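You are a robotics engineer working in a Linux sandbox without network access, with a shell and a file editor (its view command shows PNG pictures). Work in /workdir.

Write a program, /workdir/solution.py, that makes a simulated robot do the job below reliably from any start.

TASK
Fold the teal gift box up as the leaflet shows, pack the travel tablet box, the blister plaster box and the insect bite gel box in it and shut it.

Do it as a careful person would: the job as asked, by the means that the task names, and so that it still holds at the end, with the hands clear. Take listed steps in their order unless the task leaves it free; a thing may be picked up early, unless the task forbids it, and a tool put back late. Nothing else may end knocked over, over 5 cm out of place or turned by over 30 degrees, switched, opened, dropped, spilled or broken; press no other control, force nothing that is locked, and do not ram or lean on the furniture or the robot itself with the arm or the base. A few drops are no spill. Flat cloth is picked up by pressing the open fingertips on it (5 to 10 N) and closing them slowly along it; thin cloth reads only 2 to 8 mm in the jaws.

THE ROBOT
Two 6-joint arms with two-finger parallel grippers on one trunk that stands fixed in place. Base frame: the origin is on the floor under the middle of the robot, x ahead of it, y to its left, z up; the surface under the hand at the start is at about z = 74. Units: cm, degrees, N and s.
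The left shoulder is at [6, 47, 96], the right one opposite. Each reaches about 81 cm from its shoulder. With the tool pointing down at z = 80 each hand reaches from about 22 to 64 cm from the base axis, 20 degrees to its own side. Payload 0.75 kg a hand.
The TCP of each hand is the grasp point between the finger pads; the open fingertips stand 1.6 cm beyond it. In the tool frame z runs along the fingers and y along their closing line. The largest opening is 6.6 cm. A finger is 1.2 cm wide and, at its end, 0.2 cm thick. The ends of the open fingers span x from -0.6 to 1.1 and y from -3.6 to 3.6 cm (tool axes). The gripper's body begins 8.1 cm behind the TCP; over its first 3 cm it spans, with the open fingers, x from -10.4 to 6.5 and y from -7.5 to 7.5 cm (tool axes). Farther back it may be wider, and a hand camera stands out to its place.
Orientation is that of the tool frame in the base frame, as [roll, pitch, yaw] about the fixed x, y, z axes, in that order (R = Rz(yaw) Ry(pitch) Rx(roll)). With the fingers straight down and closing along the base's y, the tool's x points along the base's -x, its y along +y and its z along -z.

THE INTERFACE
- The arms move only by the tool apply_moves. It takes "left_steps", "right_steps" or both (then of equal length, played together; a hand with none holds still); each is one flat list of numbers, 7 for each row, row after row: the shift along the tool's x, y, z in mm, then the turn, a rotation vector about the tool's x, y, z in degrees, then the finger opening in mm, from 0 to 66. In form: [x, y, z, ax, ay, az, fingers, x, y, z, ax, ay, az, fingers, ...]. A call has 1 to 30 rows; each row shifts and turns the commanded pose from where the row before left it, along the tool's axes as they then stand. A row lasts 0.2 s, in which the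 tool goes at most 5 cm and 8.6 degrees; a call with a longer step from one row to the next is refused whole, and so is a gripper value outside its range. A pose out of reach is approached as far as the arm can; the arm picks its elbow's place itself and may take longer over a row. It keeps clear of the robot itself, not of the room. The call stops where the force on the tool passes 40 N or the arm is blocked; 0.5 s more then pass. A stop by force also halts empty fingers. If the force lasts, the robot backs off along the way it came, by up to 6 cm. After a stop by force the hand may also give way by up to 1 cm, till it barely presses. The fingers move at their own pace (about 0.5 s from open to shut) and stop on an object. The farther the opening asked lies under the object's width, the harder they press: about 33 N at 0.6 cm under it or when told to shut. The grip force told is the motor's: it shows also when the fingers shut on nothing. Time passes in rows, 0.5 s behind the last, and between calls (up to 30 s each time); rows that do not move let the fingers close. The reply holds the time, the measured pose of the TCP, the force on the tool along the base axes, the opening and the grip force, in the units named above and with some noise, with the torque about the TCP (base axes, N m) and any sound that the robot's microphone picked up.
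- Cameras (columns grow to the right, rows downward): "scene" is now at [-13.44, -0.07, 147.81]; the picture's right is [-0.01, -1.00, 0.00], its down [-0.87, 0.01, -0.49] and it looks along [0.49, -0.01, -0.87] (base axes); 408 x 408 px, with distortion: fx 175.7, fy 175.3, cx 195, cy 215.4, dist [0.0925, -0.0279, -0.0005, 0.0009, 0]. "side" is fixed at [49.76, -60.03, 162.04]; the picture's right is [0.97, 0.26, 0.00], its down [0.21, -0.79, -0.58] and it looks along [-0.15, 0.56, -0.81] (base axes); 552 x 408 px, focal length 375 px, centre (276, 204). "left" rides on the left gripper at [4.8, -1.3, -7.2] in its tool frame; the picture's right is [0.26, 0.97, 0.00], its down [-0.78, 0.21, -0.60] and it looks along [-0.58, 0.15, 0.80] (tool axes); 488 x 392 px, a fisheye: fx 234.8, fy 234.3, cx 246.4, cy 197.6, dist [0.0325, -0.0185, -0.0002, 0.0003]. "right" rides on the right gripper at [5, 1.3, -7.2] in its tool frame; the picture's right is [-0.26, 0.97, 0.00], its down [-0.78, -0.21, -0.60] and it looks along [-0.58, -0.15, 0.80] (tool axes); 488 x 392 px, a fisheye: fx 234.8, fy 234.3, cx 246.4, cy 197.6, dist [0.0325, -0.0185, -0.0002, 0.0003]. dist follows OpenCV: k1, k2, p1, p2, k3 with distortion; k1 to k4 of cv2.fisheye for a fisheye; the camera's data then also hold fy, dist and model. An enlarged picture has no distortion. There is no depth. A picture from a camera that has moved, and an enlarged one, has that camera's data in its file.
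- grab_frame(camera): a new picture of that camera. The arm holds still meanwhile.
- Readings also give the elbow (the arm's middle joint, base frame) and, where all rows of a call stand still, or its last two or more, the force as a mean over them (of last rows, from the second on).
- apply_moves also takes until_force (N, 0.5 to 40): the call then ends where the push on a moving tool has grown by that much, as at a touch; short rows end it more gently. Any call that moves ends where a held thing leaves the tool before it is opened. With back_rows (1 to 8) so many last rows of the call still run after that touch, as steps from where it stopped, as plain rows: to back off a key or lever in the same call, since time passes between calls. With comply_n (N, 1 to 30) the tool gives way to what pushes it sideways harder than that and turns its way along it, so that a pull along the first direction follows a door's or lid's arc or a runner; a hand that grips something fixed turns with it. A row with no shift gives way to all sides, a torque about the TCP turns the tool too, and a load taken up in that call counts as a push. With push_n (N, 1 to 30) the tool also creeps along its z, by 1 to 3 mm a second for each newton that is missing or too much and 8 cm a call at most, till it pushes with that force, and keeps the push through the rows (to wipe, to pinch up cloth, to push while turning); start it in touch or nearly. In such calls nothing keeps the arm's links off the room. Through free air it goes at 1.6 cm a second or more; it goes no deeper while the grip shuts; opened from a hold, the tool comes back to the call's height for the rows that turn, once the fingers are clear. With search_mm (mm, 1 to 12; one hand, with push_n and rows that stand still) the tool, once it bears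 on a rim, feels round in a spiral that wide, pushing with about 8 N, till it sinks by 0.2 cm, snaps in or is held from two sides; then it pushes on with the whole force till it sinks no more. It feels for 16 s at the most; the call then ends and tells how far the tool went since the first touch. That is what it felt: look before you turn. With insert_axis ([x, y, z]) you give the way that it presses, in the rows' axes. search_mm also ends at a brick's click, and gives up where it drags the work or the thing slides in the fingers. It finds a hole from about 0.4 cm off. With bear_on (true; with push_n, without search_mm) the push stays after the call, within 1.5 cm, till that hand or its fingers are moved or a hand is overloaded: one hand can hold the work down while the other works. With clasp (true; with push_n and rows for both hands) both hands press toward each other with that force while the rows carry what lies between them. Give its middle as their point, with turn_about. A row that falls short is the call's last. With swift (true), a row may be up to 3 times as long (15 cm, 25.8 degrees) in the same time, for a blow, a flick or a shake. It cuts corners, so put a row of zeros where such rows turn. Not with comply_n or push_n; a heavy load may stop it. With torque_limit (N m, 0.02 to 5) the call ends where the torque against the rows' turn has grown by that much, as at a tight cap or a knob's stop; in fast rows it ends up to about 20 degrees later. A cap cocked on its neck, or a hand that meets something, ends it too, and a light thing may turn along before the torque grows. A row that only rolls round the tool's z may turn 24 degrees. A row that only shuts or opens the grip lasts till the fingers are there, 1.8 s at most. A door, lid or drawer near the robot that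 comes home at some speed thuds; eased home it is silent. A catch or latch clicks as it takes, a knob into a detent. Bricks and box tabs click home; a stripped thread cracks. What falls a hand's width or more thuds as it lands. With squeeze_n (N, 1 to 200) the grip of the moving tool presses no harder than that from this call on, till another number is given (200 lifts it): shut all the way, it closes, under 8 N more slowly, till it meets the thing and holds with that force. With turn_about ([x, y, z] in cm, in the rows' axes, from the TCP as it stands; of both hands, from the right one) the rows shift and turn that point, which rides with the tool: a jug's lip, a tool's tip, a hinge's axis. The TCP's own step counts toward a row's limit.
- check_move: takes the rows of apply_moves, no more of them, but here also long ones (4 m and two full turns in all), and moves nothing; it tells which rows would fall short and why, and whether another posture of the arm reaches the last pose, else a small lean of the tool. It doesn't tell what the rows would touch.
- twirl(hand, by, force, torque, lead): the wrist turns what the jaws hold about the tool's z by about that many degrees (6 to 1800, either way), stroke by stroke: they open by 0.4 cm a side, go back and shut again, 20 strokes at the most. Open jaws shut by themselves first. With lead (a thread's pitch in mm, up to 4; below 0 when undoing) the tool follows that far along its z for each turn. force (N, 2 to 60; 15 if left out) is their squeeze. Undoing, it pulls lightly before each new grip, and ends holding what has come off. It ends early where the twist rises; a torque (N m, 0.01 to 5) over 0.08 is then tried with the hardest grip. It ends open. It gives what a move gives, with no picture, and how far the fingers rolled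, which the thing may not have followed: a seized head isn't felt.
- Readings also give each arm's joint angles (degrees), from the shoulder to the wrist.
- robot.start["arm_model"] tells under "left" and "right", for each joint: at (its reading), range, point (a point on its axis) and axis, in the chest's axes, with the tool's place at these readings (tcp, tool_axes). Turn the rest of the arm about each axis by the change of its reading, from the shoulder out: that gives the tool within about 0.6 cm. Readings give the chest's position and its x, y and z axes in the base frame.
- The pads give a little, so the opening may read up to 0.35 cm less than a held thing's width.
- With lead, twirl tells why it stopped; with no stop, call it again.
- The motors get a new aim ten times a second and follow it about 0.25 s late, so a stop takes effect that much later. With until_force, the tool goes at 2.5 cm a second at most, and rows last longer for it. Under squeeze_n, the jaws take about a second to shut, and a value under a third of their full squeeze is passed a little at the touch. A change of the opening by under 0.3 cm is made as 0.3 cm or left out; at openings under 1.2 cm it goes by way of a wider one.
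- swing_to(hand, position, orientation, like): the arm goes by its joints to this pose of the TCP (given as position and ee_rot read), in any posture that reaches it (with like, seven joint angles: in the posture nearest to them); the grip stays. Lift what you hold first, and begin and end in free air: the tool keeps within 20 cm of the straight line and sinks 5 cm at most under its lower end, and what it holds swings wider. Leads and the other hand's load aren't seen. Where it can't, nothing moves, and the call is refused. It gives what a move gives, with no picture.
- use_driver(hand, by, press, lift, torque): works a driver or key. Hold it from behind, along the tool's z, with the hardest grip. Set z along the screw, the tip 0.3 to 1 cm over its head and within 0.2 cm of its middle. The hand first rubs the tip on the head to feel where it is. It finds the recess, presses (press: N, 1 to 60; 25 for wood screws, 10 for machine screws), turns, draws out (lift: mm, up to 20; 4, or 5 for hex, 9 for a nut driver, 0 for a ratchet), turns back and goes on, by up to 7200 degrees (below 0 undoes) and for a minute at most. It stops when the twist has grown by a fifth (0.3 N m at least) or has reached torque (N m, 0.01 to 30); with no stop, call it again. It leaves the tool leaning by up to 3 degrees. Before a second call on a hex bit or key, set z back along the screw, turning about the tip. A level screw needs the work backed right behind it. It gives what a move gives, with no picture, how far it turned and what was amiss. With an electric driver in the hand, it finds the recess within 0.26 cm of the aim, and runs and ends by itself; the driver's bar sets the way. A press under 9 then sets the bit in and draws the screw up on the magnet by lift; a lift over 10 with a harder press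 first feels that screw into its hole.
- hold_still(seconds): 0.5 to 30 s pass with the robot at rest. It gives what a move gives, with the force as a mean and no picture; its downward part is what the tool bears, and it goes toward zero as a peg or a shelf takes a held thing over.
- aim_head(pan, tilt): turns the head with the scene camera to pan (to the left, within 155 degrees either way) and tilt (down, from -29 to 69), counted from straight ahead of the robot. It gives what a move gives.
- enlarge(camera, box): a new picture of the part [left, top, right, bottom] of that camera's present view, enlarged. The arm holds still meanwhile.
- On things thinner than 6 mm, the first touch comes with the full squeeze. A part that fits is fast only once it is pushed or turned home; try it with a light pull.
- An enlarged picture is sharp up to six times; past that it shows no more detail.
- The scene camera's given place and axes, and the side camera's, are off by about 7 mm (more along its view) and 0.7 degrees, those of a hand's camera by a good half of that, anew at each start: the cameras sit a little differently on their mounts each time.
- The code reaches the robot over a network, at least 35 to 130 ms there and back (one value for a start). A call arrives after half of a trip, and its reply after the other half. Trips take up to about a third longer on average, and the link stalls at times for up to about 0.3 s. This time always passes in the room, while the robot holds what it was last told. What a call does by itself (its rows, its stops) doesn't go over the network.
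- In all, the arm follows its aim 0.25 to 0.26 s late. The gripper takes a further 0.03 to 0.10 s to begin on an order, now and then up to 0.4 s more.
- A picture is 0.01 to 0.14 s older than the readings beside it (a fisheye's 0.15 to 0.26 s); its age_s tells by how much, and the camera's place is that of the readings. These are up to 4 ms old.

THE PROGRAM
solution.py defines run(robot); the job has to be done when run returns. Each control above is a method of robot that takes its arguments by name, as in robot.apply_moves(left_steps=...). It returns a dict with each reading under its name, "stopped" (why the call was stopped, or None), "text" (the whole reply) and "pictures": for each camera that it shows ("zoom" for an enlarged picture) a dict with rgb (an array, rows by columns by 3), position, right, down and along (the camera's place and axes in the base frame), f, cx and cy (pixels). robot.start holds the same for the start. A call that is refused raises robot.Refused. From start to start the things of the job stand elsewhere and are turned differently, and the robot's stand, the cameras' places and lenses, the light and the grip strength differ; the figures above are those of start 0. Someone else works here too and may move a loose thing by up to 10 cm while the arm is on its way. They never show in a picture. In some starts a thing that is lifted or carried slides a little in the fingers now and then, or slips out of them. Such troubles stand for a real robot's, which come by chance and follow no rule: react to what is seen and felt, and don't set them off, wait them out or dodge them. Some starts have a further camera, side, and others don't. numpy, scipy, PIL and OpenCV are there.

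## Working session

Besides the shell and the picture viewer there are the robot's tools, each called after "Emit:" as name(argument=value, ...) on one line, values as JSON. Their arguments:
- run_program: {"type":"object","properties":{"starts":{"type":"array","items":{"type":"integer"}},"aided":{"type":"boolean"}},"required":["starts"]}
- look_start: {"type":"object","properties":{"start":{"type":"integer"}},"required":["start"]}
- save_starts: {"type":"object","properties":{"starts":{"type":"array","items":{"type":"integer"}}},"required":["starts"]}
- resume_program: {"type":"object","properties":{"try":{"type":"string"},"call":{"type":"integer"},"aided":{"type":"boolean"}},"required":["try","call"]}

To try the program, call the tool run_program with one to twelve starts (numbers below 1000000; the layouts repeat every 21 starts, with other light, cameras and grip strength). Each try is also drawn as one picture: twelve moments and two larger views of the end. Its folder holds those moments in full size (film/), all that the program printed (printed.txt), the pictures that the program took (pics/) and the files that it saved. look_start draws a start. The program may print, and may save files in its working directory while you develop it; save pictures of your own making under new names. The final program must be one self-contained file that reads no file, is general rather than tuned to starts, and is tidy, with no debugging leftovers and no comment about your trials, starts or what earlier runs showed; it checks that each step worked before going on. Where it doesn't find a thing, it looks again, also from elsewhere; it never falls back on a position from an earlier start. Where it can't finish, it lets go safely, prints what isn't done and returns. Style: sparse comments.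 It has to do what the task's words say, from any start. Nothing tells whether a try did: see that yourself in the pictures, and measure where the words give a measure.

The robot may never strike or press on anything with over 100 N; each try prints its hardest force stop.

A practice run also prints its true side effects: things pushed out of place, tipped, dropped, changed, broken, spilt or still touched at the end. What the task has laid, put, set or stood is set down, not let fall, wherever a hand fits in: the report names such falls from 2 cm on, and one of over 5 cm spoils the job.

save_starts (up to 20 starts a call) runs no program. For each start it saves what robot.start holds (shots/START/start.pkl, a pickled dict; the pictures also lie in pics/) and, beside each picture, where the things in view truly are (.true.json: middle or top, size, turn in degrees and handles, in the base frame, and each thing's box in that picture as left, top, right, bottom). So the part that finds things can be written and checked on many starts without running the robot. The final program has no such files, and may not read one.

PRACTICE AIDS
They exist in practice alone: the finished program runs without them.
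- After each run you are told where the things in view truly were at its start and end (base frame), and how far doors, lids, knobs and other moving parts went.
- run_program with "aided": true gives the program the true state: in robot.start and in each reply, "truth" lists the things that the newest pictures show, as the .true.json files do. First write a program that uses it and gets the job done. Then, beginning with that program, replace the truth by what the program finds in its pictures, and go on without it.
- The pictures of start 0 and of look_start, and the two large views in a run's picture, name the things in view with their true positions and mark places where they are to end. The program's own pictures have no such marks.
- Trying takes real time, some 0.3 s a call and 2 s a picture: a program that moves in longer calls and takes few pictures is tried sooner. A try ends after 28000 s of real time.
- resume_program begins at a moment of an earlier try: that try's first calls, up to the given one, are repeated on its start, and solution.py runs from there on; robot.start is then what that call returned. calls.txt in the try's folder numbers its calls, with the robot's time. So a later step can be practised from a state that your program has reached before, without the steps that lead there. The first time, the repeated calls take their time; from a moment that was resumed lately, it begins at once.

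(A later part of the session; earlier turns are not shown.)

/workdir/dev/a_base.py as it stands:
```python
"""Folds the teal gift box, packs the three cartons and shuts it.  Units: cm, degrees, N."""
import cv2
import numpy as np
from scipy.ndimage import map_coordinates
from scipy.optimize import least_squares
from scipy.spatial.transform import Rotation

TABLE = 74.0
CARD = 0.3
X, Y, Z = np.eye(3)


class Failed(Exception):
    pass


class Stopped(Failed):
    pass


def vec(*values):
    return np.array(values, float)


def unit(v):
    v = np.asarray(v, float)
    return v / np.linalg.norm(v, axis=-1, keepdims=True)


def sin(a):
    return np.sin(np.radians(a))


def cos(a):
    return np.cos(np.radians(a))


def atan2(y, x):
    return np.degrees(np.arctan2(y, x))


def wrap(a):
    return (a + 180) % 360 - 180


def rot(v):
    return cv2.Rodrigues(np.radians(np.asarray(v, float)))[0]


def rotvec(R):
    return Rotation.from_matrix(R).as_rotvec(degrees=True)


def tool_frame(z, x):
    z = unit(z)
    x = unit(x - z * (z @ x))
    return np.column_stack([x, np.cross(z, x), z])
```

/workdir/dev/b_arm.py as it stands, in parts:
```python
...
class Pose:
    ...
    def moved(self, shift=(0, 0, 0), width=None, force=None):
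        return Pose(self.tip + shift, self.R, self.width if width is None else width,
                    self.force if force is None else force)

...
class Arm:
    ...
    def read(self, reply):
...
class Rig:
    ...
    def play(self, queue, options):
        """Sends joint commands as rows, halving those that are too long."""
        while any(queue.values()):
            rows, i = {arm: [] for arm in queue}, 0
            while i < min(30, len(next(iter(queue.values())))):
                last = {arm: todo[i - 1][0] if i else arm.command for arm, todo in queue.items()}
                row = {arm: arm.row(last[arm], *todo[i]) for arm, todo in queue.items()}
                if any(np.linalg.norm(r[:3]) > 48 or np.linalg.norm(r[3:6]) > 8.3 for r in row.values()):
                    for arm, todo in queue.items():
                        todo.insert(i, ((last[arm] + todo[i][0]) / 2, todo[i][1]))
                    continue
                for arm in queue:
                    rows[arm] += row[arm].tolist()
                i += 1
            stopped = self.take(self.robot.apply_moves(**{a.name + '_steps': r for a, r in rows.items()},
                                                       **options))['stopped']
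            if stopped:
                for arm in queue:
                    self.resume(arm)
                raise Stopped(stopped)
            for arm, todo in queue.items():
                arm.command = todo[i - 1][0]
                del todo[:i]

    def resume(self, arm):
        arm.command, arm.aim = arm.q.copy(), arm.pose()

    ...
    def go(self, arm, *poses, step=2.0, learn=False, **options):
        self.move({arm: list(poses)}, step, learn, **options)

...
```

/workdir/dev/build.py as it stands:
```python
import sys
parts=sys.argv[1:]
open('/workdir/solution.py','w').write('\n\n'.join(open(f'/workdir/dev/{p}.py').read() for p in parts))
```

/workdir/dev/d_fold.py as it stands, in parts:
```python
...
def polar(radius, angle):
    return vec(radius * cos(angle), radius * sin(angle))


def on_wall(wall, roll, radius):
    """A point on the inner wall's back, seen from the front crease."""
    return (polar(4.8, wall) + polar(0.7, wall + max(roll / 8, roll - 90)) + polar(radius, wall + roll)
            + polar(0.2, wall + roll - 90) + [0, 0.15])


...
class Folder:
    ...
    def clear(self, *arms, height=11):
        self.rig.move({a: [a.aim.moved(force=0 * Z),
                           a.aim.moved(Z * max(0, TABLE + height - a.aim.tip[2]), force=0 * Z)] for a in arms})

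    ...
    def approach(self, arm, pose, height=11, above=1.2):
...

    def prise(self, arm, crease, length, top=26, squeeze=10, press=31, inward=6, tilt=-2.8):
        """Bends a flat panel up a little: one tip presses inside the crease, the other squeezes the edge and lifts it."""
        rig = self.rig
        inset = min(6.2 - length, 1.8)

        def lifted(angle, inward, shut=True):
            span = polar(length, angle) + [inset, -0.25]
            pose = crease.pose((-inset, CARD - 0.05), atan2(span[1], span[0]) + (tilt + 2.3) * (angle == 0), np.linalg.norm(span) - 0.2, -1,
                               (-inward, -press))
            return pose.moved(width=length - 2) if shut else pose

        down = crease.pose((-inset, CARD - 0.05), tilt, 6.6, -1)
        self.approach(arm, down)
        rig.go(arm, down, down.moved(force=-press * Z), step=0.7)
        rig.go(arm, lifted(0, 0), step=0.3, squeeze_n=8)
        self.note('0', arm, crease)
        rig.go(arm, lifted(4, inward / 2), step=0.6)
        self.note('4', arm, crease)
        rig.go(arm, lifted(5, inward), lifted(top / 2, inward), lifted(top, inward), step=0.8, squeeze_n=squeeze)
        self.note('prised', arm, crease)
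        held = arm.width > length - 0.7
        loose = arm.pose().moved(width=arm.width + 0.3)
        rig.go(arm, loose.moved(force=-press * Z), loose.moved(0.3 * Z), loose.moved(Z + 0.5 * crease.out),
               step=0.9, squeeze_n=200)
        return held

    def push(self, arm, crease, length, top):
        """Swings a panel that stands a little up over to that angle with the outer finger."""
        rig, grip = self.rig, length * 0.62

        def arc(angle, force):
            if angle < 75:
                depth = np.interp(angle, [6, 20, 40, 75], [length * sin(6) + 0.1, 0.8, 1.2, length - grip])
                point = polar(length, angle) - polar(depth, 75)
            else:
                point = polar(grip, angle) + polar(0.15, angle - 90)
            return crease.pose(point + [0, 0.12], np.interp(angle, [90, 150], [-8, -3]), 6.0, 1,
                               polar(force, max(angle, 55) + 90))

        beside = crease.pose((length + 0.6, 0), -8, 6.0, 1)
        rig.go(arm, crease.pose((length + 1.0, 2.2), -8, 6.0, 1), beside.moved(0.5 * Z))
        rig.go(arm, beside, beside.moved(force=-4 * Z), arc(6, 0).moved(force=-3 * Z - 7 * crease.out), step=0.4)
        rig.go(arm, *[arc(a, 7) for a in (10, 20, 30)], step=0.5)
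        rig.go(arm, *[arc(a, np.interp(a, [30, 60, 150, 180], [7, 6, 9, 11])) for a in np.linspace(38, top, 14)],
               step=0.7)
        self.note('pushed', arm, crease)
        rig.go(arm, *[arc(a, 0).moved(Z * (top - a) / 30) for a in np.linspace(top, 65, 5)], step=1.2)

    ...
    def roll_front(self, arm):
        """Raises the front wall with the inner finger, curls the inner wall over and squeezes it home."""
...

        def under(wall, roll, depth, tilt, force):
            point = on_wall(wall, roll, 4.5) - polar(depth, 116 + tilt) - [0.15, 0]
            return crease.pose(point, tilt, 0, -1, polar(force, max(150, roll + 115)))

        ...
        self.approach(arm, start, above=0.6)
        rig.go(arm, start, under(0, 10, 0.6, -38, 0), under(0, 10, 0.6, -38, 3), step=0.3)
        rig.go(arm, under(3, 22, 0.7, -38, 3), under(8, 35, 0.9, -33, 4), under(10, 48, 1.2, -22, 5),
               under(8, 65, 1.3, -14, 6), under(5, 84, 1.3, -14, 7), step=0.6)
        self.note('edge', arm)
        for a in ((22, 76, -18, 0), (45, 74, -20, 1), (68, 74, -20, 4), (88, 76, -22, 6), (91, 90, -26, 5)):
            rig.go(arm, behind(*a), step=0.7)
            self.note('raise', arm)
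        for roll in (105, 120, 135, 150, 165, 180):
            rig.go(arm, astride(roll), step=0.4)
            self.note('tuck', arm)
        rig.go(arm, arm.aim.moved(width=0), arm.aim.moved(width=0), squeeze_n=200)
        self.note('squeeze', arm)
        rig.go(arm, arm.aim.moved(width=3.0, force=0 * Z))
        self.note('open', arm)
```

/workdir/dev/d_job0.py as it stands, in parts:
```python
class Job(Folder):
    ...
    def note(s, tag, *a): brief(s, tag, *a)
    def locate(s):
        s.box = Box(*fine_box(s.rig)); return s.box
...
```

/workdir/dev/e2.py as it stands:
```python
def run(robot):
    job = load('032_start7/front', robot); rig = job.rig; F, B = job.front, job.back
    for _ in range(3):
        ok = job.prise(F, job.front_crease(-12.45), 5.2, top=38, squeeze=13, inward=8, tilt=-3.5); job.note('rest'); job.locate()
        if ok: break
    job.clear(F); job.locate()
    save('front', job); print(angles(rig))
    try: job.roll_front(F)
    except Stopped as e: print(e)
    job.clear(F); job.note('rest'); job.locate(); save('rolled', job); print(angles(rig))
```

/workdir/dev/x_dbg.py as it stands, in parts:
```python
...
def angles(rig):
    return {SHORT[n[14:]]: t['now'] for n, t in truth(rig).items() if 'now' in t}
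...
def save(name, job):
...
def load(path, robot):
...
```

Emit:
resume_program(try="032_start7", call=168, aided=true)

```text
start 7: the program crashed; ended at 370 s after 10 calls; force stops 1, the hardest at 40 N; side effects: travel box is still touched; picture: runs/033_start7/film.png
truly, at the start (base frame, cm): teal gift box middle [47.1, -2.2, 74.1], turned 172.0 degrees; travel tablet box middle [47.0, 28.6, 74.9], turned 33.0 degrees; teal gift box inside top [47.1, -2.4, 74.3], turned 172.0 degrees; blister plaster box middle [63.7, 27.2, 74.8], turned 64.0 degrees; insect bite gel box middle [69.9, -42.5, 75.0], turned 100.0 degrees; teal gift box right lid wing middle [34.4, -20.5, 74.1], turned to 0.0 degrees (shut 90.0, open 0.0); teal gift box lid middle [44.4, -21.6, 74.1], turned to -0.0 degrees (shut 90.0, open 0.0); teal gift box right back ear middle [34.8, -10.6, 74.1], turned to 0.0 degrees (shut 90.0, open 0.0); teal gift box back wall middle [45.7, -12.2, 74.1], turned to -0.0 degrees (shut 90.0, open 0.0); teal gift box lid flap middle [43.1, -30.6, 74.1], turned to 0.0 degrees (shut 90.0, open 0.0); teal gift box left lid wing middle [54.2, -23.4, 74.1], turned to 0.0 degrees (shut 90.0, open 0.0); teal gift box right side middle [36.2, -0.6, 74.1], turned to -0.0 degrees (shut 90.0, open 0.0); teal gift box left back ear middle [56.7, -13.7, 74.1], turned to 0.0 degrees (shut 90.0, open 0.0); teal gift box right front ear middle [37.7, 9.5, 74.1], turned to -0.0 degrees (shut 90.0, open 0.0); teal gift box left side middle [58.1, -3.8, 74.1], turned to 0.0 degrees (shut 90.0, open 0.0); teal gift box wall top middle [49.0, 10.5, 74.1], turned to -0.0 degrees (shut 90.0, open 0.0)
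truly, at the end (base frame, cm): teal gift box middle [43.0, 2.4, 74.1], turned 176.0 degrees; travel tablet box middle [47.0, 28.6, 74.9], turned 33.0 degrees; teal gift box inside top [43.0, 2.3, 74.3], turned 176.0 degrees; blister plaster box middle [63.7, 27.2, 74.8], turned 64.0 degrees; insect bite gel box middle [69.9, -42.5, 75.0], turned 100.0 degrees; teal gift box wall top middle [43.8, 15.2, 74.2], turned to 0.1 degrees (shut 90.0, open 0.0); teal gift box inner wall middle [44.0, 17.9, 74.2], turned to 0.0 degrees (shut 90.0, open 0.0); teal gift box front wall middle [43.6, 12.5, 74.1], turned to -0.0 degrees (shut 90.0, open 0.0); teal gift box back wall middle [42.3, -7.6, 74.2], turned to 0.0 degrees (shut 90.0, open 0.0); teal gift box left back ear middle [48.6, -5.9, 76.7], turned to 76.0 degrees (shut 90.0, open 0.0); teal gift box right back ear middle [36.4, -5.1, 76.5], turned to 76.9 degrees (shut 90.0, open 0.0); teal gift box left front ear middle [49.5, 10.1, 76.8], turned to 75.0 degrees (shut 90.0, open 0.0); teal gift box right front ear middle [37.7, 10.7, 76.5], turned to 79.2 degrees (shut 90.0, open 0.0); teal gift box left side middle [51.8, 1.8, 76.6], turned to 85.8 degrees (shut 90.0, open 0.0); teal gift box right side middle [34.4, 3.0, 76.6], turned to 90.1 degrees (shut 90.0, open 0.0); teal gift box lid middle [41.7, -17.2, 74.2], turned to -0.0 degrees (shut 90.0, open 0.0)
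truly, parts that move: teal gift box right lid wing turns from 90 (shut) to 0 (open) degrees: 0 at the start, 0 to 0 on the way, 0 at the end; teal gift box lid turns from 90 (shut) to 0 (open) degrees: -0 at the start, -0 to -0 on the way, -0 at the end; teal gift box right back ear turns from 90 (shut) to 0 (open) degrees: 0 at the start, 0 to 77 on the way, 76.9 at the end; teal gift box back wall turns from 90 (shut) to 0 (open) degrees: -0 at the start, -0 to -0 on the way, 0 at the end; teal gift box lid flap turns from 90 (shut) to 0 (open) degrees: 0 at the start, 0 to 0 on the way, 0 at the end; teal gift box left lid wing turns from 90 (shut) to 0 (open) degrees: 0 at the start, 0 to 0 on the way, 0 at the end; teal gift box right side turns from 90 (shut) to 0 (open) degrees: -0 at the start, -0 to 92.1 on the way, 90.1 at the end; teal gift box left back ear turns from 90 (shut) to 0 (open) degrees: 0 at the start, 0 to 76 on the way, 76 at the end
0         box[0.0 0.0 0.0] (-0.17,0.26)(5.85,-0.02) w=5.89 g=6 F=[-4  9 34]
4        IW=1 WT=1 box[0.0 0.0 0.0] (-0.15,0.24)(5.27,0.31) w=5.28 g=7 F=[-10  14  28]
Traceback (most recent call last):
  File "solution.py", line 809, in run
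    ok = job.prise(F, job.front_crease(-12.45), 5.2, top=38, squeeze=13, inward=8, tilt=-3.5); job.note('rest'); job.locate()
  File "solution.py", line 682, in prise
    rig.go(arm, lifted(5, inward), lifted(top / 2, inward), lifted(top, inward), step=0.8, squeeze_n=squeeze)
    ~~~~~~^^^^^^^^^^^^^^^^^^^^^^^^^^^^^^^^^^^^^^^^^^^^^^^^^^^^^^^^^^^^^^^^^^^^^^^^^^^^^^^^^^^^^^^^^^^^^^^^^^^
  File "solution.py", line 292, in go
    self.move({arm: list(poses)}, step, learn, **options)
    ~~~~~~~~~^^^^^^^^^^^^^^^^^^^^^^^^^^^^^^^^^^^^^^^^^^^^
  File "solution.py", line 241, in move
    self.play({arm: [(q, p.width) for q, p in zip(plans[arm][0], runs[arm])] for arm in paths}, options)
    ~~~~~~~~~^^^^^^^^^^^^^^^^^^^^^^^^^^^^^^^^^^^^^^^^^^^^^^^^^^^^^^^^^^^^^^^^^^^^^^^^^^^^^^^^^^^^^^^^^^^
  File "solution.py", line 266, in play
    raise Stopped(stopped)
<run_path>.Stopped: stopped in row 15 (left hand): the force on the tool passed its limit at 40 N (the readings are from after the stop); the commanded pose is now the measured one
```

```bash
cd /workdir && python3 - <<'E'
s=open('dev/d_fold.py').read()
i=s.index("    def prise(self"); j=s.index("    def push(self")
s=s[:i]+'''    def prise(self, arm, crease, length, top=26, squeeze=11, press=28, inward=4):
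        """Bends a flat panel up a little: one tip presses inside the crease, the other squeezes the edge and lifts it."""
        rig = self.rig
        inset = min(6.6 - length, 2.0)
        width = length + inset - 0.07

        def lifted(angle):
            span = polar(length, angle) + [inset, -0.27]
            pose = crease.pose((-inset, CARD - 0.05), atan2(span[1], span[0]), np.linalg.norm(span) - 0.07, -1,
                               (-inward, -press))
            return pose.moved(shift, width=length - 2)

        down = crease.pose((length + 0.7, 0), -3.5, width, 1)
        touch = crease.pose((length, 0), -3.5, width, 1, (-5, -7))
        self.approach(arm, down)
        rig.go(arm, down, down.moved(force=-7 * Z), touch, touch, step=0.4)
        self.note('touch', arm, crease)
        shift = arm.pose().tip - touch.tip
        rig.go(arm, lifted(0).moved(width=width), step=0.7)
        self.note('press', arm, crease)
        rig.go(arm, lifted(0), lifted(1), lifted(3), lifted(5), lifted(top / 2), lifted(top), step=0.8, squeeze_n=squeeze)
        self.note('prised', arm, crease)
        held = arm.width > length - 0.7
        loose = arm.pose().moved(width=arm.width + 0.3)
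        rig.go(arm, loose.moved(force=-press * Z), loose.moved(0.3 * Z), loose.moved(Z + 0.5 * crease.out),
               step=0.9, squeeze_n=200)
        return held

'''+s[j:]
open('dev/d_fold.py','w').write(s)
E
sed -i 's/top=38, squeeze=13, inward=8, tilt=-3.5/top=38, squeeze=13, inward=8/' dev/e2.py
python3 dev/build.py a_base b_arm c_see x_dbg d_fold d_job0 e2
```

```text
(no output)
```

Emit:
resume_program(try="032_start7", call=168, aided=true)

```text
start 7: the program ran to its end; ended at 412 s after 30 calls; force stops 0; side effects: travel box is still touched; picture: runs/034_start7/film.png
truly, at the start (base frame, cm): teal gift box middle [47.1, -2.2, 74.1], turned 172.0 degrees; travel tablet box middle [47.0, 28.6, 74.9], turned 33.0 degrees; teal gift box inside top [47.1, -2.4, 74.3], turned 172.0 degrees; blister plaster box middle [63.7, 27.2, 74.8], turned 64.0 degrees; insect bite gel box middle [69.9, -42.5, 75.0], turned 100.0 degrees; teal gift box right lid wing middle [34.4, -20.5, 74.1], turned to 0.0 degrees (shut 90.0, open 0.0); teal gift box lid middle [44.4, -21.6, 74.1], turned to -0.0 degrees (shut 90.0, open 0.0); teal gift box right back ear middle [34.8, -10.6, 74.1], turned to 0.0 degrees (shut 90.0, open 0.0); teal gift box back wall middle [45.7, -12.2, 74.1], turned to -0.0 degrees (shut 90.0, open 0.0); teal gift box lid flap middle [43.1, -30.6, 74.1], turned to 0.0 degrees (shut 90.0, open 0.0); teal gift box left lid wing middle [54.2, -23.4, 74.1], turned to 0.0 degrees (shut 90.0, open 0.0); teal gift box right side middle [36.2, -0.6, 74.1], turned to -0.0 degrees (shut 90.0, open 0.0); teal gift box left back ear middle [56.7, -13.7, 74.1], turned to 0.0 degrees (shut 90.0, open 0.0); teal gift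 box right front ear middle [37.7, 9.5, 74.1], turned to -0.0 degrees (shut 90.0, open 0.0); teal gift box left side middle [58.1, -3.8, 74.1], turned to 0.0 degrees (shut 90.0, open 0.0); teal gift box wall top middle [49.0, 10.5, 74.1], turned to -0.0 degrees (shut 90.0, open 0.0)
truly, at the end (base frame, cm): teal gift box middle [43.0, 2.4, 74.1], turned 176.0 degrees; travel tablet box middle [47.0, 28.6, 74.9], turned 33.0 degrees; teal gift box inside top [43.0, 2.2, 74.3], turned 176.0 degrees; blister plaster box middle [63.7, 27.2, 74.8], turned 64.0 degrees; insect bite gel box middle [69.9, -42.5, 75.0], turned 100.0 degrees; teal gift box back wall middle [42.3, -7.6, 74.2], turned to 0.0 degrees (shut 90.0, open 0.0); teal gift box left back ear middle [48.7, -6.0, 76.8], turned to 76.0 degrees (shut 90.0, open 0.0); teal gift box right back ear middle [36.4, -5.0, 76.7], turned to 76.9 degrees (shut 90.0, open 0.0); teal gift box left side middle [51.9, 1.8, 76.6], turned to 84.3 degrees (shut 90.0, open 0.0); teal gift box right side middle [34.3, 3.0, 76.6], turned to 87.3 degrees (shut 90.0, open 0.0); teal gift box inner wall middle [44.0, 15.0, 77.3], turned to 91.7 degrees (shut 90.0, open 0.0); teal gift box right front ear middle [37.7, 10.7, 76.7], turned to 79.3 degrees (shut 90.0, open 0.0); teal gift box left front ear middle [49.7, 10.0, 76.8], turned to 75.1 degrees (shut 90.0, open 0.0); teal gift box front wall middle [43.8, 12.4, 74.5], turned to 8.2 degrees (shut 90.0, open 0.0); teal gift box wall top middle [44.0, 15.1, 74.9], turned to 1.2 degrees (shut 90.0, open 0.0); teal gift box lid middle [41.6, -17.2, 74.2], turned to -0.0 degrees (shut 90.0, open 0.0)
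truly, parts that move: teal gift box right lid wing turns from 90 (shut) to 0 (open) degrees: 0 at the start, 0 to 0 on the way, 0 at the end; teal gift box lid turns from 90 (shut) to 0 (open) degrees: -0 at the start, -0 to -0 on the way, -0 at the end; teal gift box right back ear turns from 90 (shut) to 0 (open) degrees: 0 at the start, 0 to 76.9 on the way, 76.9 at the end; teal gift box back wall turns from 90 (shut) to 0 (open) degrees: -0 at the start, -0 to -0 on the way, 0 at the end; teal gift box lid flap turns from 90 (shut) to 0 (open) degrees: 0 at the start, 0 to 0 on the way, 0 at the end; teal gift box left lid wing turns from 90 (shut) to 0 (open) degrees: 0 at the start, 0 to 0 on the way, 0 at the end; teal gift box right side turns from 90 (shut) to 0 (open) degrees: -0 at the start, -0 to 90.1 on the way, 87.3 at the end; teal gift box left back ear turns from 90 (shut) to 0 (open) degrees: 0 at the start, 0 to 76 on the way, 76 at the end
touch     box[0.0 0.0 0.0] (-1.29,0.35)(5.28,-0.02) w=6.44 g=2 F=[-12  14   8]
press     box[0.0 0.0 0.0] (-1.26,0.26)(5.28,-0.01) w=6.41 g=2 F=[12 -2 26]
prised   IW=23 WT=14 box[0.0 0.0 0.0] (-0.77,0.27)(4.34,2.94) w=5.63 g=10 F=[-5 14 24]
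rest     IW=5 WT=0 box[0.0 0.0 0.0]
CHECKPOINT front call 176
{'BW': 0.0, 'lbe': 76.0, 'rbe': 76.9, 'LS': 85.8, 'RS': 90.1, 'IW': 5.3, 'WT': 0.2, 'FW': -0.0, 'lfe': 75.0, 'rfe': 79.2, 'LID': -0.0}
edge     IW=76 WT=11 box[-0.0 0.0 -0.4] F=[-10  11   6] e=[-0.13  0.05  0.25]
raise    FW=12 IW=76 box[-0.0 0.0 -0.4] F=[13 -6 -6] e=[ 0.01  0.05 -0.02]
raise    FW=26 IW=80 LS=85 RS=87 WT=12 box[-0.0 0.0 -0.4] F=[ 0  3 -7] e=[ 0.14 -0.32 -0.34]
raise    FW=15 IW=86 WT=11 box[-0.0 0.0 -0.4] F=[-12  10   4] e=[ 0.22 -0.34 -0.39]
raise    FW=8 IW=109 box[-0.0 0.0 -0.4] F=[-7  9  5] e=[ 0.25 -0.49 -0.39]
raise    FW=14 IW=134 lfe=81 rfe=81 box[-0.0 0.0 -0.4] F=[4 2 7] e=[ 0.27 -0.59 -0.41]
tuck     FW=10 IW=143 box[-0.0 0.0 -0.4] F=[-10   8   6] e=[ 0.34 -0.94 -0.56]
tuck     FW=8 IW=151 lfe=82 rfe=82 box[-0.0 0.0 -0.4] F=[-12  10   5] e=[ 0.24 -0.73 -0.61]
tuck     FW=4 IW=153 WT=9 lfe=82 rfe=81 box[-0.0 0.0 -0.4] F=[-11   8   5] e=[ 0.23 -0.75 -0.42]
tuck     FW=4 IW=155 WT=10 box[-0.0 0.0 -0.4] F=[-13   8   6] e=[ 0.16 -0.67 -0.26]
tuck     FW=5 WT=10 box[-0.0 0.0 -0.4] F=[-11  10   4] e=[ 0.05 -0.84 -0.22]
tuck     FW=6 WT=8 box[-0.0 0.0 -0.4] F=[-10  12   4] e=[-0.05 -0.93 -0.13]
squeeze  FW=8 IW=92 WT=1 lfe=75 rfe=79 box[-0.0 0.0 -0.4] F=[-5  8  3] e=[ 0.01 -0.97 -0.31]
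open      box[-0.0 0.0 -0.4] F=[-11  11   4] e=[ 0.27 -0.28 -0.22]
rest      box[-0.0 0.0 -0.4]
CHECKPOINT rolled call 198
{'BW': 0.0, 'lbe': 76.0, 'rbe': 76.9, 'LS': 84.3, 'RS': 87.3, 'IW': 91.7, 'rfe': 79.3, 'lfe': 75.1, 'FW': 8.2, 'WT': 1.2, 'LID': -0.0}
```

```bash
cd /workdir && python3 - <<'E'
s=open('dev/d_fold.py').read()
i=s.index("        def under(wall, roll, depth, tilt, force):"); j=s.index("        for roll in (105,")
s=s[:i]+'''        def under(wall, roll, depth, force):
            point = on_wall(wall, roll, 4.5) - polar(depth, 78) - [0.15, 0]
            return crease.pose(point, -38, 0, -1, polar(force, 150))

        def behind(wall, roll, radius, width, force):
            return crease.pose(on_wall(wall, roll, radius), -38, width, -1, polar(force, wall + roll + 95))

        def astride(roll):
            inner = on_wall(91, roll, np.interp(roll, [100, 180], [3.1, 3.0]))
            span = vec(0.15, np.interp(roll, [100, 120, 150], [3.4, 2.6, 1.9])) - inner
            return crease.pose(inner, atan2(span[1], span[0]), np.linalg.norm(span) - 0.14, -1, polar(7, roll + 181))

        start = crease.pose((10.8, 0.3), -38, 0, -1)
        self.approach(arm, start, above=0.6)
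        rig.go(arm, start, under(0, 10, 0.6, 0), under(0, 10, 0.6, 3), step=0.3)
        rig.go(arm, under(5, 22, 0.7, 3), under(15, 33, 1.0, 3), under(28, 45, 1.4, 3), step=0.6)
        self.note('edge', arm)
        for a in ((50, 38, 3.2, 0, 3), (70, 34, 3.4, 0, 3), (90, 34, 3.8, 0, 4), (92, 50, 3.7, 0, 6), (92, 70, 3.5, 3, 6), (92, 90, 3.3, 5, 7)):
            rig.go(arm, behind(*a), step=0.7)
            self.note('raise', arm)
'''+s[j:]
s=s.replace("polar(0.7, wall + max(roll / 8, roll - 90))","polar(0.7, wall + np.clip(roll - 22, 0, 90))")
open('dev/d_fold.py','w').write(s)
E
cat > dev/e2.py <<'E'
def run(robot):
    job = load('034_start7/front', robot); rig = job.rig; F, B = job.front, job.back
    try: job.roll_front(F)
    except Stopped as e: print(e)
    job.clear(F); job.note('rest'); job.locate(); save('rolled', job); print(angles(rig))
E
python3 dev/build.py a_base b_arm c_see x_dbg d_fold d_job0 e2
```

```text
(no output)
```

Emit:
resume_program(try="034_start7", call=176, aided=true)

```text
start 7: the program ran to its end; ended at 414 s after 23 calls; force stops 0; side effects: travel box is still touched; picture: runs/035_start7/film.png
truly, at the start (base frame, cm): teal gift box middle [47.1, -2.2, 74.1], turned 172.0 degrees; travel tablet box middle [47.0, 28.6, 74.9], turned 33.0 degrees; teal gift box inside top [47.1, -2.4, 74.3], turned 172.0 degrees; blister plaster box middle [63.7, 27.2, 74.8], turned 64.0 degrees; insect bite gel box middle [69.9, -42.5, 75.0], turned 100.0 degrees; teal gift box right lid wing middle [34.4, -20.5, 74.1], turned to 0.0 degrees (shut 90.0, open 0.0); teal gift box lid middle [44.4, -21.6, 74.1], turned to -0.0 degrees (shut 90.0, open 0.0); teal gift box right back ear middle [34.8, -10.6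, 74.1], turned to 0.0 degrees (shut 90.0, open 0.0); teal gift box back wall middle [45.7, -12.2, 74.1], turned to -0.0 degrees (shut 90.0, open 0.0); teal gift box lid flap middle [43.1, -30.6, 74.1], turned to 0.0 degrees (shut 90.0, open 0.0); teal gift box left lid wing middle [54.2, -23.4, 74.1], turned to 0.0 degrees (shut 90.0, open 0.0); teal gift box right side middle [36.2, -0.6, 74.1], turned to -0.0 degrees (shut 90.0, open 0.0); teal gift box left back ear middle [56.7, -13.7, 74.1], turned to 0.0 degrees (shut 90.0, open 0.0); teal gift box right front ear middle [37.7, 9.5, 74.1], turned to -0.0 degrees (shut 90.0, open 0.0); teal gift box left side middle [58.1, -3.8, 74.1], turned to 0.0 degrees (shut 90.0, open 0.0); teal gift box wall top middle [49.0, 10.5, 74.1], turned to -0.0 degrees (shut 90.0, open 0.0)
truly, at the end (base frame, cm): teal gift box middle [42.3, 4.7, 74.1], turned 175.0 degrees; travel tablet box middle [47.0, 28.6, 74.9], turned 33.0 degrees; teal gift box inside top [42.3, 4.6, 74.3], turned 175.0 degrees; blister plaster box middle [63.7, 27.2, 74.8], turned 64.0 degrees; insect bite gel box middle [69.9, -42.5, 75.0], turned 100.0 degrees; teal gift box back wall middle [41.4, -5.3, 74.2], turned to 0.0 degrees (shut 90.0, open 0.0); teal gift box left back ear middle [47.8, -3.8, 76.7], turned to 75.8 degrees (shut 90.0, open 0.0); teal gift box right back ear middle [35.6, -2.7, 76.6], turned to 76.8 degrees (shut 90.0, open 0.0); teal gift box inner wall middle [43.0, 13.3, 79.6], turned to 47.5 degrees (shut 90.0, open 0.0); teal gift box wall top middle [43.2, 15.4, 78.1], turned to 53.1 degrees (shut 90.0, open 0.0); teal gift box left side middle [51.1, 4.0, 76.6], turned to 85.4 degrees (shut 90.0, open 0.0); teal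 gift box right side middle [33.7, 5.5, 76.6], turned to 89.7 degrees (shut 90.0, open 0.0); teal gift box front wall middle [43.1, 13.9, 76.0], turned to 49.2 degrees (shut 90.0, open 0.0); teal gift box left front ear middle [48.9, 11.8, 76.8], turned to 83.2 degrees (shut 90.0, open 0.0); teal gift box right front ear middle [37.2, 12.7, 76.6], turned to 86.9 degrees (shut 90.0, open 0.0); teal gift box lid middle [40.6, -14.8, 74.2], turned to -0.0 degrees (shut 90.0, open 0.0)
truly, parts that move: teal gift box right lid wing turns from 90 (shut) to 0 (open) degrees: 0 at the start, 0 to 0 on the way, 0 at the end; teal gift box lid turns from 90 (shut) to 0 (open) degrees: -0 at the start, -0 to -0 on the way, -0 at the end; teal gift box right back ear turns from 90 (shut) to 0 (open) degrees: 0 at the start, 0 to 76.9 on the way, 76.8 at the end; teal gift box back wall turns from 90 (shut) to 0 (open) degrees: -0 at the start, -0 to -0 on the way, 0 at the end; teal gift box lid flap turns from 90 (shut) to 0 (open) degrees: 0 at the start, 0 to 0 on the way, 0 at the end; teal gift box left lid wing turns from 90 (shut) to 0 (open) degrees: 0 at the start, 0 to 0 on the way, 0 at the end; teal gift box right side turns from 90 (shut) to 0 (open) degrees: -0 at the start, -0 to 90.1 on the way, 89.7 at the end; teal gift box left back ear turns from 90 (shut) to 0 (open) degrees: 0 at the start, 0 to 76 on the way, 75.8 at the end
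edge     FW=19 IW=24 RS=89 WT=29 box[-0.0 0.0 -0.4] F=[ 0  4 -7] e=[ 0.1  -0.47 -0.13]
raise    FW=44 IW=18 LS=81 RS=85 WT=23 lfe=78 rfe=82 box[-0.0 0.0 -0.4] F=[ 1  2 -8] e=[ 0.05 -0.4  -0.3 ]
raise    FW=65 IW=18 LS=79 RS=83 WT=22 lfe=83 rfe=85 box[-0.0 0.0 -0.4] F=[-9 10  3] e=[ 0.21 -0.2  -0.38]
raise    FW=87 IW=16 WT=20 lfe=89 rfe=89 box[-0.0 0.0 -0.4] F=[-10   9   3] e=[ 0.16 -0.38 -0.36]
raise    FW=91 IW=22 WT=28 lfe=95 rfe=99 box[-0.0 0.0 -0.4] F=[-10  11   6] e=[ 0.19 -0.23 -0.28]
raise    FW=83 IW=38 LS=84 WT=60 lfe=88 rfe=88 box[-0.0 0.0 -0.4] F=[ 4 -4 13] e=[0.03 0.42 0.76]
raise    IW=68 LS=86 RS=86 WT=53 box[-0.1 0.0 -0.6] F=[ 1 -9 24] e=[0.06 1.59 2.66]
tuck     FW=86 IW=88 LS=88 RS=88 box[0.3 -0.4 -0.3] F=[-7 -3  9] e=[0.33 1.22 0.95]
tuck     WT=54 box[0.3 -0.4 -0.3] F=[-10  -1  17] e=[0.3  1.41 1.59]
tuck     IW=85 WT=61 box[0.3 -0.4 -0.6] F=[-14   1  18] e=[0.32 1.41 1.75]
tuck     IW=67 LS=89 RS=89 WT=79 box[0.2 -0.4 -0.9] F=[-5 -7 21] e=[0.32 1.37 1.84]
tuck     IW=69 WT=82 box[0.2 -0.4 -0.9] F=[-13   0  16] e=[0.32 1.41 1.69]
tuck     FW=88 IW=65 WT=89 box[0.2 -0.4 -0.9] F=[-10  -2  16] e=[0.28 1.3  1.51]
squeeze  IW=57 LS=90 RS=90 WT=96 box[0.2 -0.4 -1.2] F=[-11   1  17] e=[0.2  0.81 1.34]
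open      box[0.2 -1.1 -1.1] F=[-4 -6 14] e=[0.25 1.62 1.51]
rest     FW=49 IW=48 LS=85 WT=53 lfe=83 rfe=87 box[0.8 -2.2 -1.4]
CHECKPOINT rolled call 199
{'BW': 0.0, 'lbe': 75.8, 'rbe': 76.8, 'IW': 47.5, 'WT': 53.1, 'LS': 85.4, 'RS': 89.7, 'FW': 49.2, 'lfe': 83.2, 'rfe': 86.9, 'LID': -0.0}
```

```bash
cd /workdir && python3 - <<'E'
s=open('dev/d_fold.py').read()
s=s.replace("((50, 38, 3.2, 0, 3), (70, 34, 3.4, 0, 3), (90, 34, 3.8, 0, 4), (92, 50, 3.7, 0, 6), (92, 70, 3.5, 3, 6), (92, 90, 3.3, 5, 7))","((50, 38, 3.2, 3, 3), (70, 34, 3.4, 6.2, 3), (90, 34, 3.8, 6.2, 4), (92, 50, 3.7, 6.2, 6), (92, 70, 3.5, 6.2, 6), (92, 90, 3.3, 5.8, 7))")
open('dev/d_fold.py','w').write(s)
E
python3 dev/build.py a_base b_arm c_see x_dbg d_fold d_job0 e2
```

```text
(no output)
```

Emit:
resume_program(try="034_start7", call=176, aided=true)

```text
start 7: the program ran to its end; ended at 407 s after 18 calls; force stops 0; side effects: none; picture: runs/036_start7/film.png
truly, at the start (base frame, cm): teal gift box middle [47.1, -2.2, 74.1], turned 172.0 degrees; travel tablet box middle [47.0, 28.6, 74.9], turned 33.0 degrees; teal gift box inside top [47.1, -2.4, 74.3], turned 172.0 degrees; blister plaster box middle [63.7, 27.2, 74.8], turned 64.0 degrees; insect bite gel box middle [69.9, -42.5, 75.0], turned 100.0 degrees; teal gift box right lid wing middle [34.4, -20.5, 74.1], turned to 0.0 degrees (shut 90.0, open 0.0); teal gift box lid middle [44.4, -21.6, 74.1], turned to -0.0 degrees (shut 90.0, open 0.0); teal gift box right back ear middle [34.8, -10.6, 74.1], turned to 0.0 degrees (shut 90.0, open 0.0); teal gift box back wall middle [45.7, -12.2, 74.1], turned to -0.0 degrees (shut 90.0, open 0.0); teal gift box lid flap middle [43.1, -30.6, 74.1],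 turned to 0.0 degrees (shut 90.0, open 0.0); teal gift box left lid wing middle [54.2, -23.4, 74.1], turned to 0.0 degrees (shut 90.0, open 0.0); teal gift box right side middle [36.2, -0.6, 74.1], turned to -0.0 degrees (shut 90.0, open 0.0); teal gift box left back ear middle [56.7, -13.7, 74.1], turned to 0.0 degrees (shut 90.0, open 0.0); teal gift box right front ear middle [37.7, 9.5, 74.1], turned to -0.0 degrees (shut 90.0, open 0.0); teal gift box left side middle [58.1, -3.8, 74.1], turned to 0.0 degrees (shut 90.0, open 0.0); teal gift box wall top middle [49.0, 10.5, 74.1], turned to -0.0 degrees (shut 90.0, open 0.0)
truly, at the end (base frame, cm): teal gift box middle [43.1, 2.1, 74.2], turned 176.0 degrees; travel tablet box middle [47.0, 28.6, 74.9], turned 33.0 degrees; teal gift box inside top [43.1, 1.9, 74.3], turned 176.0 degrees; blister plaster box middle [63.7, 27.2, 74.8], turned 64.0 degrees; insect bite gel box middle [69.9, -42.5, 75.0], turned 100.0 degrees; teal gift box back wall middle [42.3, -8.0, 74.2], turned to -0.0 degrees (shut 90.0, open 0.0); teal gift box right back ear middle [36.2, -5.4, 76.8], turned to 76.9 degrees (shut 90.0, open 0.0); teal gift box inner wall middle [43.8, 11.8, 80.5], turned to 55.0 degrees (shut 90.0, open 0.0); teal gift box left side middle [52.0, 1.4, 76.6], turned to 84.4 degrees (shut 90.0, open 0.0); teal gift box wall top middle [43.9, 12.9, 78.2], turned to 16.6 degrees (shut 90.0, open 0.0); teal gift box right side middle [34.2, 2.8, 76.6], turned to 84.4 degrees (shut 90.0, open 0.0); teal gift box front wall middle [43.8, 11.2, 76.0], turned to 50.6 degrees (shut 90.0, open 0.0); teal gift box left front ear middle [49.7, 9.3, 76.8], turned to 82.7 degrees (shut 90.0, open 0.0); teal gift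 box right front ear middle [37.7, 10.2, 76.8], turned to 82.7 degrees (shut 90.0, open 0.0); teal gift box lid middle [41.6, -17.5, 74.1], turned to 0.0 degrees (shut 90.0, open 0.0); teal gift box left lid wing middle [51.6, -18.6, 74.2], turned to 0.0 degrees (shut 90.0, open 0.0)
truly, parts that move: teal gift box right lid wing turns from 90 (shut) to 0 (open) degrees: 0 at the start, 0 to 0 on the way, 0 at the end; teal gift box lid turns from 90 (shut) to 0 (open) degrees: -0 at the start, -0 to -0 on the way, 0 at the end; teal gift box right back ear turns from 90 (shut) to 0 (open) degrees: 0 at the start, 0 to 76.9 on the way, 76.9 at the end; teal gift box back wall turns from 90 (shut) to 0 (open) degrees: -0 at the start, -0 to -0 on the way, -0 at the end; teal gift box lid flap turns from 90 (shut) to 0 (open) degrees: 0 at the start, 0 to 0 on the way, 0 at the end; teal gift box left lid wing turns from 90 (shut) to 0 (open) degrees: 0 at the start, 0 to 0 on the way, 0 at the end; teal gift box right side turns from 90 (shut) to 0 (open) degrees: -0 at the start, -0 to 90.1 on the way, 84.4 at the end; teal gift box left back ear turns from 90 (shut) to 0 (open) degrees: 0 at the start, 0 to 0 on the way, 0 at the end
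edge     FW=20 IW=22 RS=89 WT=30 box[-0.0 0.0 -0.4] F=[-1  5 -8] e=[ 0.11 -0.41 -0.12]
raise    FW=42 IW=20 LS=82 RS=85 WT=27 lfe=77 rfe=81 box[-0.0 0.0 -0.4] F=[-2  4 -8] e=[ 0.1  -0.34 -0.16]
raise    FW=64 IW=17 LS=79 RS=84 WT=24 lfe=83 rfe=85 box[-0.0 0.0 -0.4] F=[-11   7   4] e=[ 0.18 -0.28 -0.22]
raise    FW=87 IW=15 WT=21 lfe=89 rfe=89 box[-0.0 0.0 -0.4] F=[-9  8  4] e=[ 0.26 -0.36 -0.44]
raise    FW=92 IW=20 WT=30 lfe=96 rfe=101 box[-0.0 0.0 -0.4] F=[-10  11   7] e=[ 0.27 -0.27 -0.3 ]
raise    IW=42 WT=32 box[-0.0 0.0 -0.4] F=[-9  9 10] e=[ 0.26 -0.26 -0.14]
raise    IW=62 LS=81 WT=35 lfe=95 rfe=98 box[-0.0 0.0 -0.4] F=[-5  6 10] e=[ 0.28 -0.32 -0.12]
tuck     FW=88 IW=85 LS=83 WT=34 lfe=89 rfe=89 box[-0.0 0.0 -0.4] F=[-11   9   6] e=[ 0.2  -0.45 -0.29]
tuck     IW=94 WT=33 box[-0.0 0.0 -0.4] F=[-10   8   8] e=[ 0.14 -0.3   0.06]
stopped in row 4 (left hand): the held thing left the tool; the commanded pose is now the measured one
rest     FW=51 IW=55 LS=84 RS=84 WT=17 lfe=83 rfe=83 box[-0.1 0.4 -0.6]
CHECKPOINT rolled call 194
{'BW': -0.0, 'rbe': 76.9, 'IW': 55.0, 'LS': 84.4, 'WT': 16.6, 'RS': 84.4, 'FW': 50.6, 'lfe': 82.7, 'rfe': 82.7, 'LID': 0.0, 'lw': 0.0}
```

```bash
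cd /workdir && python3 - <<'E'
s=open('dev/b_arm.py').read()
s=s.replace('''            if stopped:
                for arm in queue:
                    self.resume(arm)
                raise Stopped(stopped)
            for arm, todo in queue.items():
                arm.command = todo[i - 1][0]
                del todo[:i]
''','''            if stopped and 'left the tool' not in stopped:
                for arm in queue:
                    self.resume(arm)
                raise Stopped(stopped)
            if stopped:
                row = re.search(r'row (\\d+)', stopped)
                i = max(int(row[1]) - 1, 0) if row and i > 1 else 0
            for arm, todo in queue.items():
                arm.command = arm.q.copy() if stopped else todo[i - 1][0]
                del todo[:i]
''')
open('dev/b_arm.py','w').write(s)
s=open('dev/a_base.py').read()
s=s.replace("import cv2\n","import re\n\nimport cv2\n")
open('dev/a_base.py','w').write(s)
E
grep -n "left the tool" -r runs/*/printed.txt runs/*/calls.txt | head; tail -5 runs/036_start7/calls.txt
python3 dev/build.py a_base b_arm c_see x_dbg d_fold d_job0 e2
```

```text
runs/019_start2/printed.txt:29:<run_path>.Failed: a move was stopped: stopped in row 28 (right hand): the held thing left the tool; the commanded pose is now the measured one
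runs/036_start7/printed.txt:10:stopped in row 4 (left hand): the held thing left the tool; the commanded pose is now the measured one
190 395.6 s apply_moves
191 400.5 s apply_moves
192 402.1 s apply_moves
193 404.3 s apply_moves
194 406.5 s apply_moves
```

```bash
cd /workdir && cat > dev/e2.py <<'E'
def run(robot):
    job = load('034_start7/front', robot); rig = job.rig; F, B = job.front, job.back
    take = rig.take
    def spy(r):
        before = (B.force, B.q, F.q); take(r)
        if r.get('stopped'):
            print(r['stopped'], 'B', before[0], B.force, B.q - before[1], 'F', F.force); q = F.q
            take(robot.hold_still(seconds=1)); rig.robot.n += 1; print('   later B', B.force, B.q - before[1], 'F', F.force, F.q - q)
        return r
    rig.take = spy
    try: job.roll_front(F)
    except Stopped as e: print(e)
    del rig.take
    job.clear(F); job.note('rest'); job.locate(); save('rolled', job); print(angles(rig))
E
python3 dev/build.py a_base b_arm c_see x_dbg d_fold d_job0 e2
```

```text
(no output)
```

Emit:
resume_program(try="034_start7", call=176, aided=true)

```text
start 7: the program ran to its end; ended at 416 s after 25 calls; force stops 0; side effects: none; picture: runs/037_start7/film.png
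truly, at the start (base frame, cm): teal gift box middle [47.1, -2.2, 74.1], turned 172.0 degrees; travel tablet box middle [47.0, 28.6, 74.9], turned 33.0 degrees; teal gift box inside top [47.1, -2.4, 74.3], turned 172.0 degrees; blister plaster box middle [63.7, 27.2, 74.8], turned 64.0 degrees; insect bite gel box middle [69.9, -42.5, 75.0], turned 100.0 degrees; teal gift box right lid wing middle [34.4, -20.5, 74.1], turned to 0.0 degrees (shut 90.0, open 0.0); teal gift box lid middle [44.4, -21.6, 74.1], turned to -0.0 degrees (shut 90.0, open 0.0); teal gift box right back ear middle [34.8, -10.6, 74.1], turned to 0.0 degrees (shut 90.0, open 0.0); teal gift box back wall middle [45.7, -12.2, 74.1], turned to -0.0 degrees (shut 90.0, open 0.0); teal gift box lid flap middle [43.1, -30.6, 74.1], turned to 0.0 degrees (shut 90.0, open 0.0); teal gift box left lid wing middle [54.2, -23.4, 74.1], turned to 0.0 degrees (shut 90.0, open 0.0); teal gift box right side middle [36.2, -0.6, 74.1], turned to -0.0 degrees (shut 90.0, open 0.0); teal gift box left back ear middle [56.7, -13.7, 74.1], turned to 0.0 degrees (shut 90.0, open 0.0); teal gift box right front ear middle [37.7, 9.5, 74.1], turned to -0.0 degrees (shut 90.0, open 0.0); teal gift box left side middle [58.1, -3.8, 74.1], turned to 0.0 degrees (shut 90.0, open 0.0); teal gift box wall top middle [49.0, 10.5, 74.1], turned to -0.0 degrees (shut 90.0, open 0.0)
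truly, at the end (base frame, cm): teal gift box middle [43.5, 3.1, 74.2], turned 174.0 degrees; travel tablet box middle [47.0, 28.6, 74.9], turned 33.0 degrees; teal gift box inside top [43.5, 2.9, 74.3], turned 174.0 degrees; blister plaster box middle [63.7, 27.2, 74.8], turned 64.0 degrees; insect bite gel box middle [69.9, -42.5, 75.0], turned 100.0 degrees; teal gift box back wall middle [42.4, -6.9, 74.2], turned to -0.0 degrees (shut 90.0, open 0.0); teal gift box right back ear middle [36.7, -4.1, 76.6], turned to 76.8 degrees (shut 90.0, open 0.0); teal gift box inner wall middle [44.5, 11.8, 80.0], turned to 34.1 degrees (shut 90.0, open 0.0); teal gift box wall top middle [44.7, 13.7, 78.2], turned to 56.2 degrees (shut 90.0, open 0.0); teal gift box right side middle [34.9, 4.0, 76.6], turned to 89.7 degrees (shut 90.0, open 0.0); teal gift box left side middle [52.3, 2.1, 76.6], turned to 85.4 degrees (shut 90.0, open 0.0); teal gift box front wall middle [44.6, 12.2, 76.0], turned to 50.0 degrees (shut 90.0, open 0.0); teal gift box right front ear middle [38.7, 11.1, 76.6], turned to 87.0 degrees (shut 90.0, open 0.0); teal gift box left front ear middle [50.3, 10.0, 76.8], turned to 83.4 degrees (shut 90.0, open 0.0); teal gift box lid middle [41.3, -16.4, 74.1], turned to 0.0 degrees (shut 90.0, open 0.0); teal gift box left lid wing middle [51.3, -17.8, 74.2], turned to 0.0 degrees (shut 90.0, open 0.0)
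truly, parts that move: teal gift box right lid wing turns from 90 (shut) to 0 (open) degrees: 0 at the start, 0 to 0 on the way, 0 at the end; teal gift box lid turns from 90 (shut) to 0 (open) degrees: -0 at the start, -0 to -0 on the way, 0 at the end; teal gift box right back ear turns from 90 (shut) to 0 (open) degrees: 0 at the start, 0 to 76.9 on the way, 76.8 at the end; teal gift box back wall turns from 90 (shut) to 0 (open) degrees: -0 at the start, -0 to 1.1 on the way, -0 at the end; teal gift box lid flap turns from 90 (shut) to 0 (open) degrees: 0 at the start, 0 to 0 on the way, 0 at the end; teal gift box left lid wing turns from 90 (shut) to 0 (open) degrees: 0 at the start, 0 to 0 on the way, 0 at the end; teal gift box right side turns from 90 (shut) to 0 (open) degrees: -0 at the start, -0 to 90.1 on the way, 89.7 at the end; teal gift box left back ear turns from 90 (shut) to 0 (open) degrees: 0 at the start, 0 to 0 on the way, 0 at the end
edge     FW=18 IW=23 RS=89 WT=31 box[-0.0 0.0 -0.4] F=[ 0  4 -7] e=[ 0.08 -0.48 -0.08]
raise    FW=39 IW=22 LS=82 RS=86 lfe=77 rfe=81 box[-0.0 0.0 -0.4] F=[-1  3 -7] e=[ 0.09 -0.33 -0.29]
raise    FW=63 IW=18 LS=79 RS=84 WT=25 lfe=82 rfe=85 box[-0.0 0.0 -0.4] F=[-10   8   3] e=[ 0.07 -0.32 -0.26]
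raise    FW=87 IW=16 WT=22 lfe=89 rfe=89 box[-0.0 0.0 -0.4] F=[-9  9  4] e=[ 0.26 -0.33 -0.39]
raise    FW=91 IW=21 WT=31 lfe=95 rfe=96 box[-0.0 0.0 -0.4] F=[-11   8   7] e=[ 0.28 -0.2  -0.28]
raise    IW=31 LS=80 WT=41 lfe=97 rfe=101 box[-0.0 0.0 -0.4] F=[-9  7 10] e=[ 0.29 -0.12 -0.14]
raise    IW=36 LS=84 RS=84 WT=58 rfe=97 box[-0.0 0.0 -0.4] F=[-4  5  9] e=[ 0.25 -0.16 -0.1 ]
tuck     FW=86 IW=37 LS=88 RS=88 WT=79 lfe=89 rfe=89 box[-0.1 0.0 -0.6] F=[-11   9   6] e=[ 0.26 -0.35 -0.37]
tuck     FW=87 IW=38 LS=89 RS=89 WT=88 box[-0.1 0.0 -0.6] F=[-9  6  6] e=[ 0.27 -0.32 -0.18]
tuck     FW=88 IW=52 WT=89 box[-0.1 0.0 -0.6] F=[-11   8   7] e=[ 0.25 -0.28 -0.17]
stopped in row 2 (left hand): the held thing left the tool; the commanded pose is now the measured one B [-3.8 -4.2 18.2] [-3.1 -3.5  3.2] [ 0.   -0.1   0.07 -0.24 -0.04  0.4 ] F [-2.7  0.4  0.9]
   later B [-3.  -3.   2.9] [ 0.   -0.1  -0.03 -0.3  -0.04  0.4 ] F [-2.7  0.   1.7] [-0.01 -0.02  0.07  0.08 -0.05 -0.1 ]
tuck     FW=88 IW=55 LS=90 RS=90 WT=97 box[-0.1 0.0 -0.6] F=[-6  0  1] e=[ 0.26 -0.1  -0.12]
tuck     IW=62 box[-0.4 -0.3 -2.7] F=[-12  10   1] e=[-0.41 -0.33  0.6 ]
tuck     BW=1 box[-0.3 -0.4 -2.4] tilt 1 F=[-12   7   2] e=[-0.36  0.02  0.85]
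squeeze   box[-0.3 -0.4 -2.4] tilt 1 F=[-10   5   2] e=[-0.36  0.02  0.85]
open     BW=-0 FW=87 IW=50 WT=88 box[-0.6 -0.8 -3.1] F=[-12  12   3] e=[-0.57  0.08  0.97]
rest     FW=50 IW=34 LS=85 WT=56 lfe=83 rfe=87 box[-0.5 -0.7 -2.7]
CHECKPOINT rolled call 201
{'BW': -0.0, 'rbe': 76.8, 'IW': 34.1, 'WT': 56.2, 'RS': 89.7, 'LS': 85.4, 'FW': 50.0, 'rfe': 87.0, 'lfe': 83.4, 'LID': 0.0, 'lw': 0.0}
```

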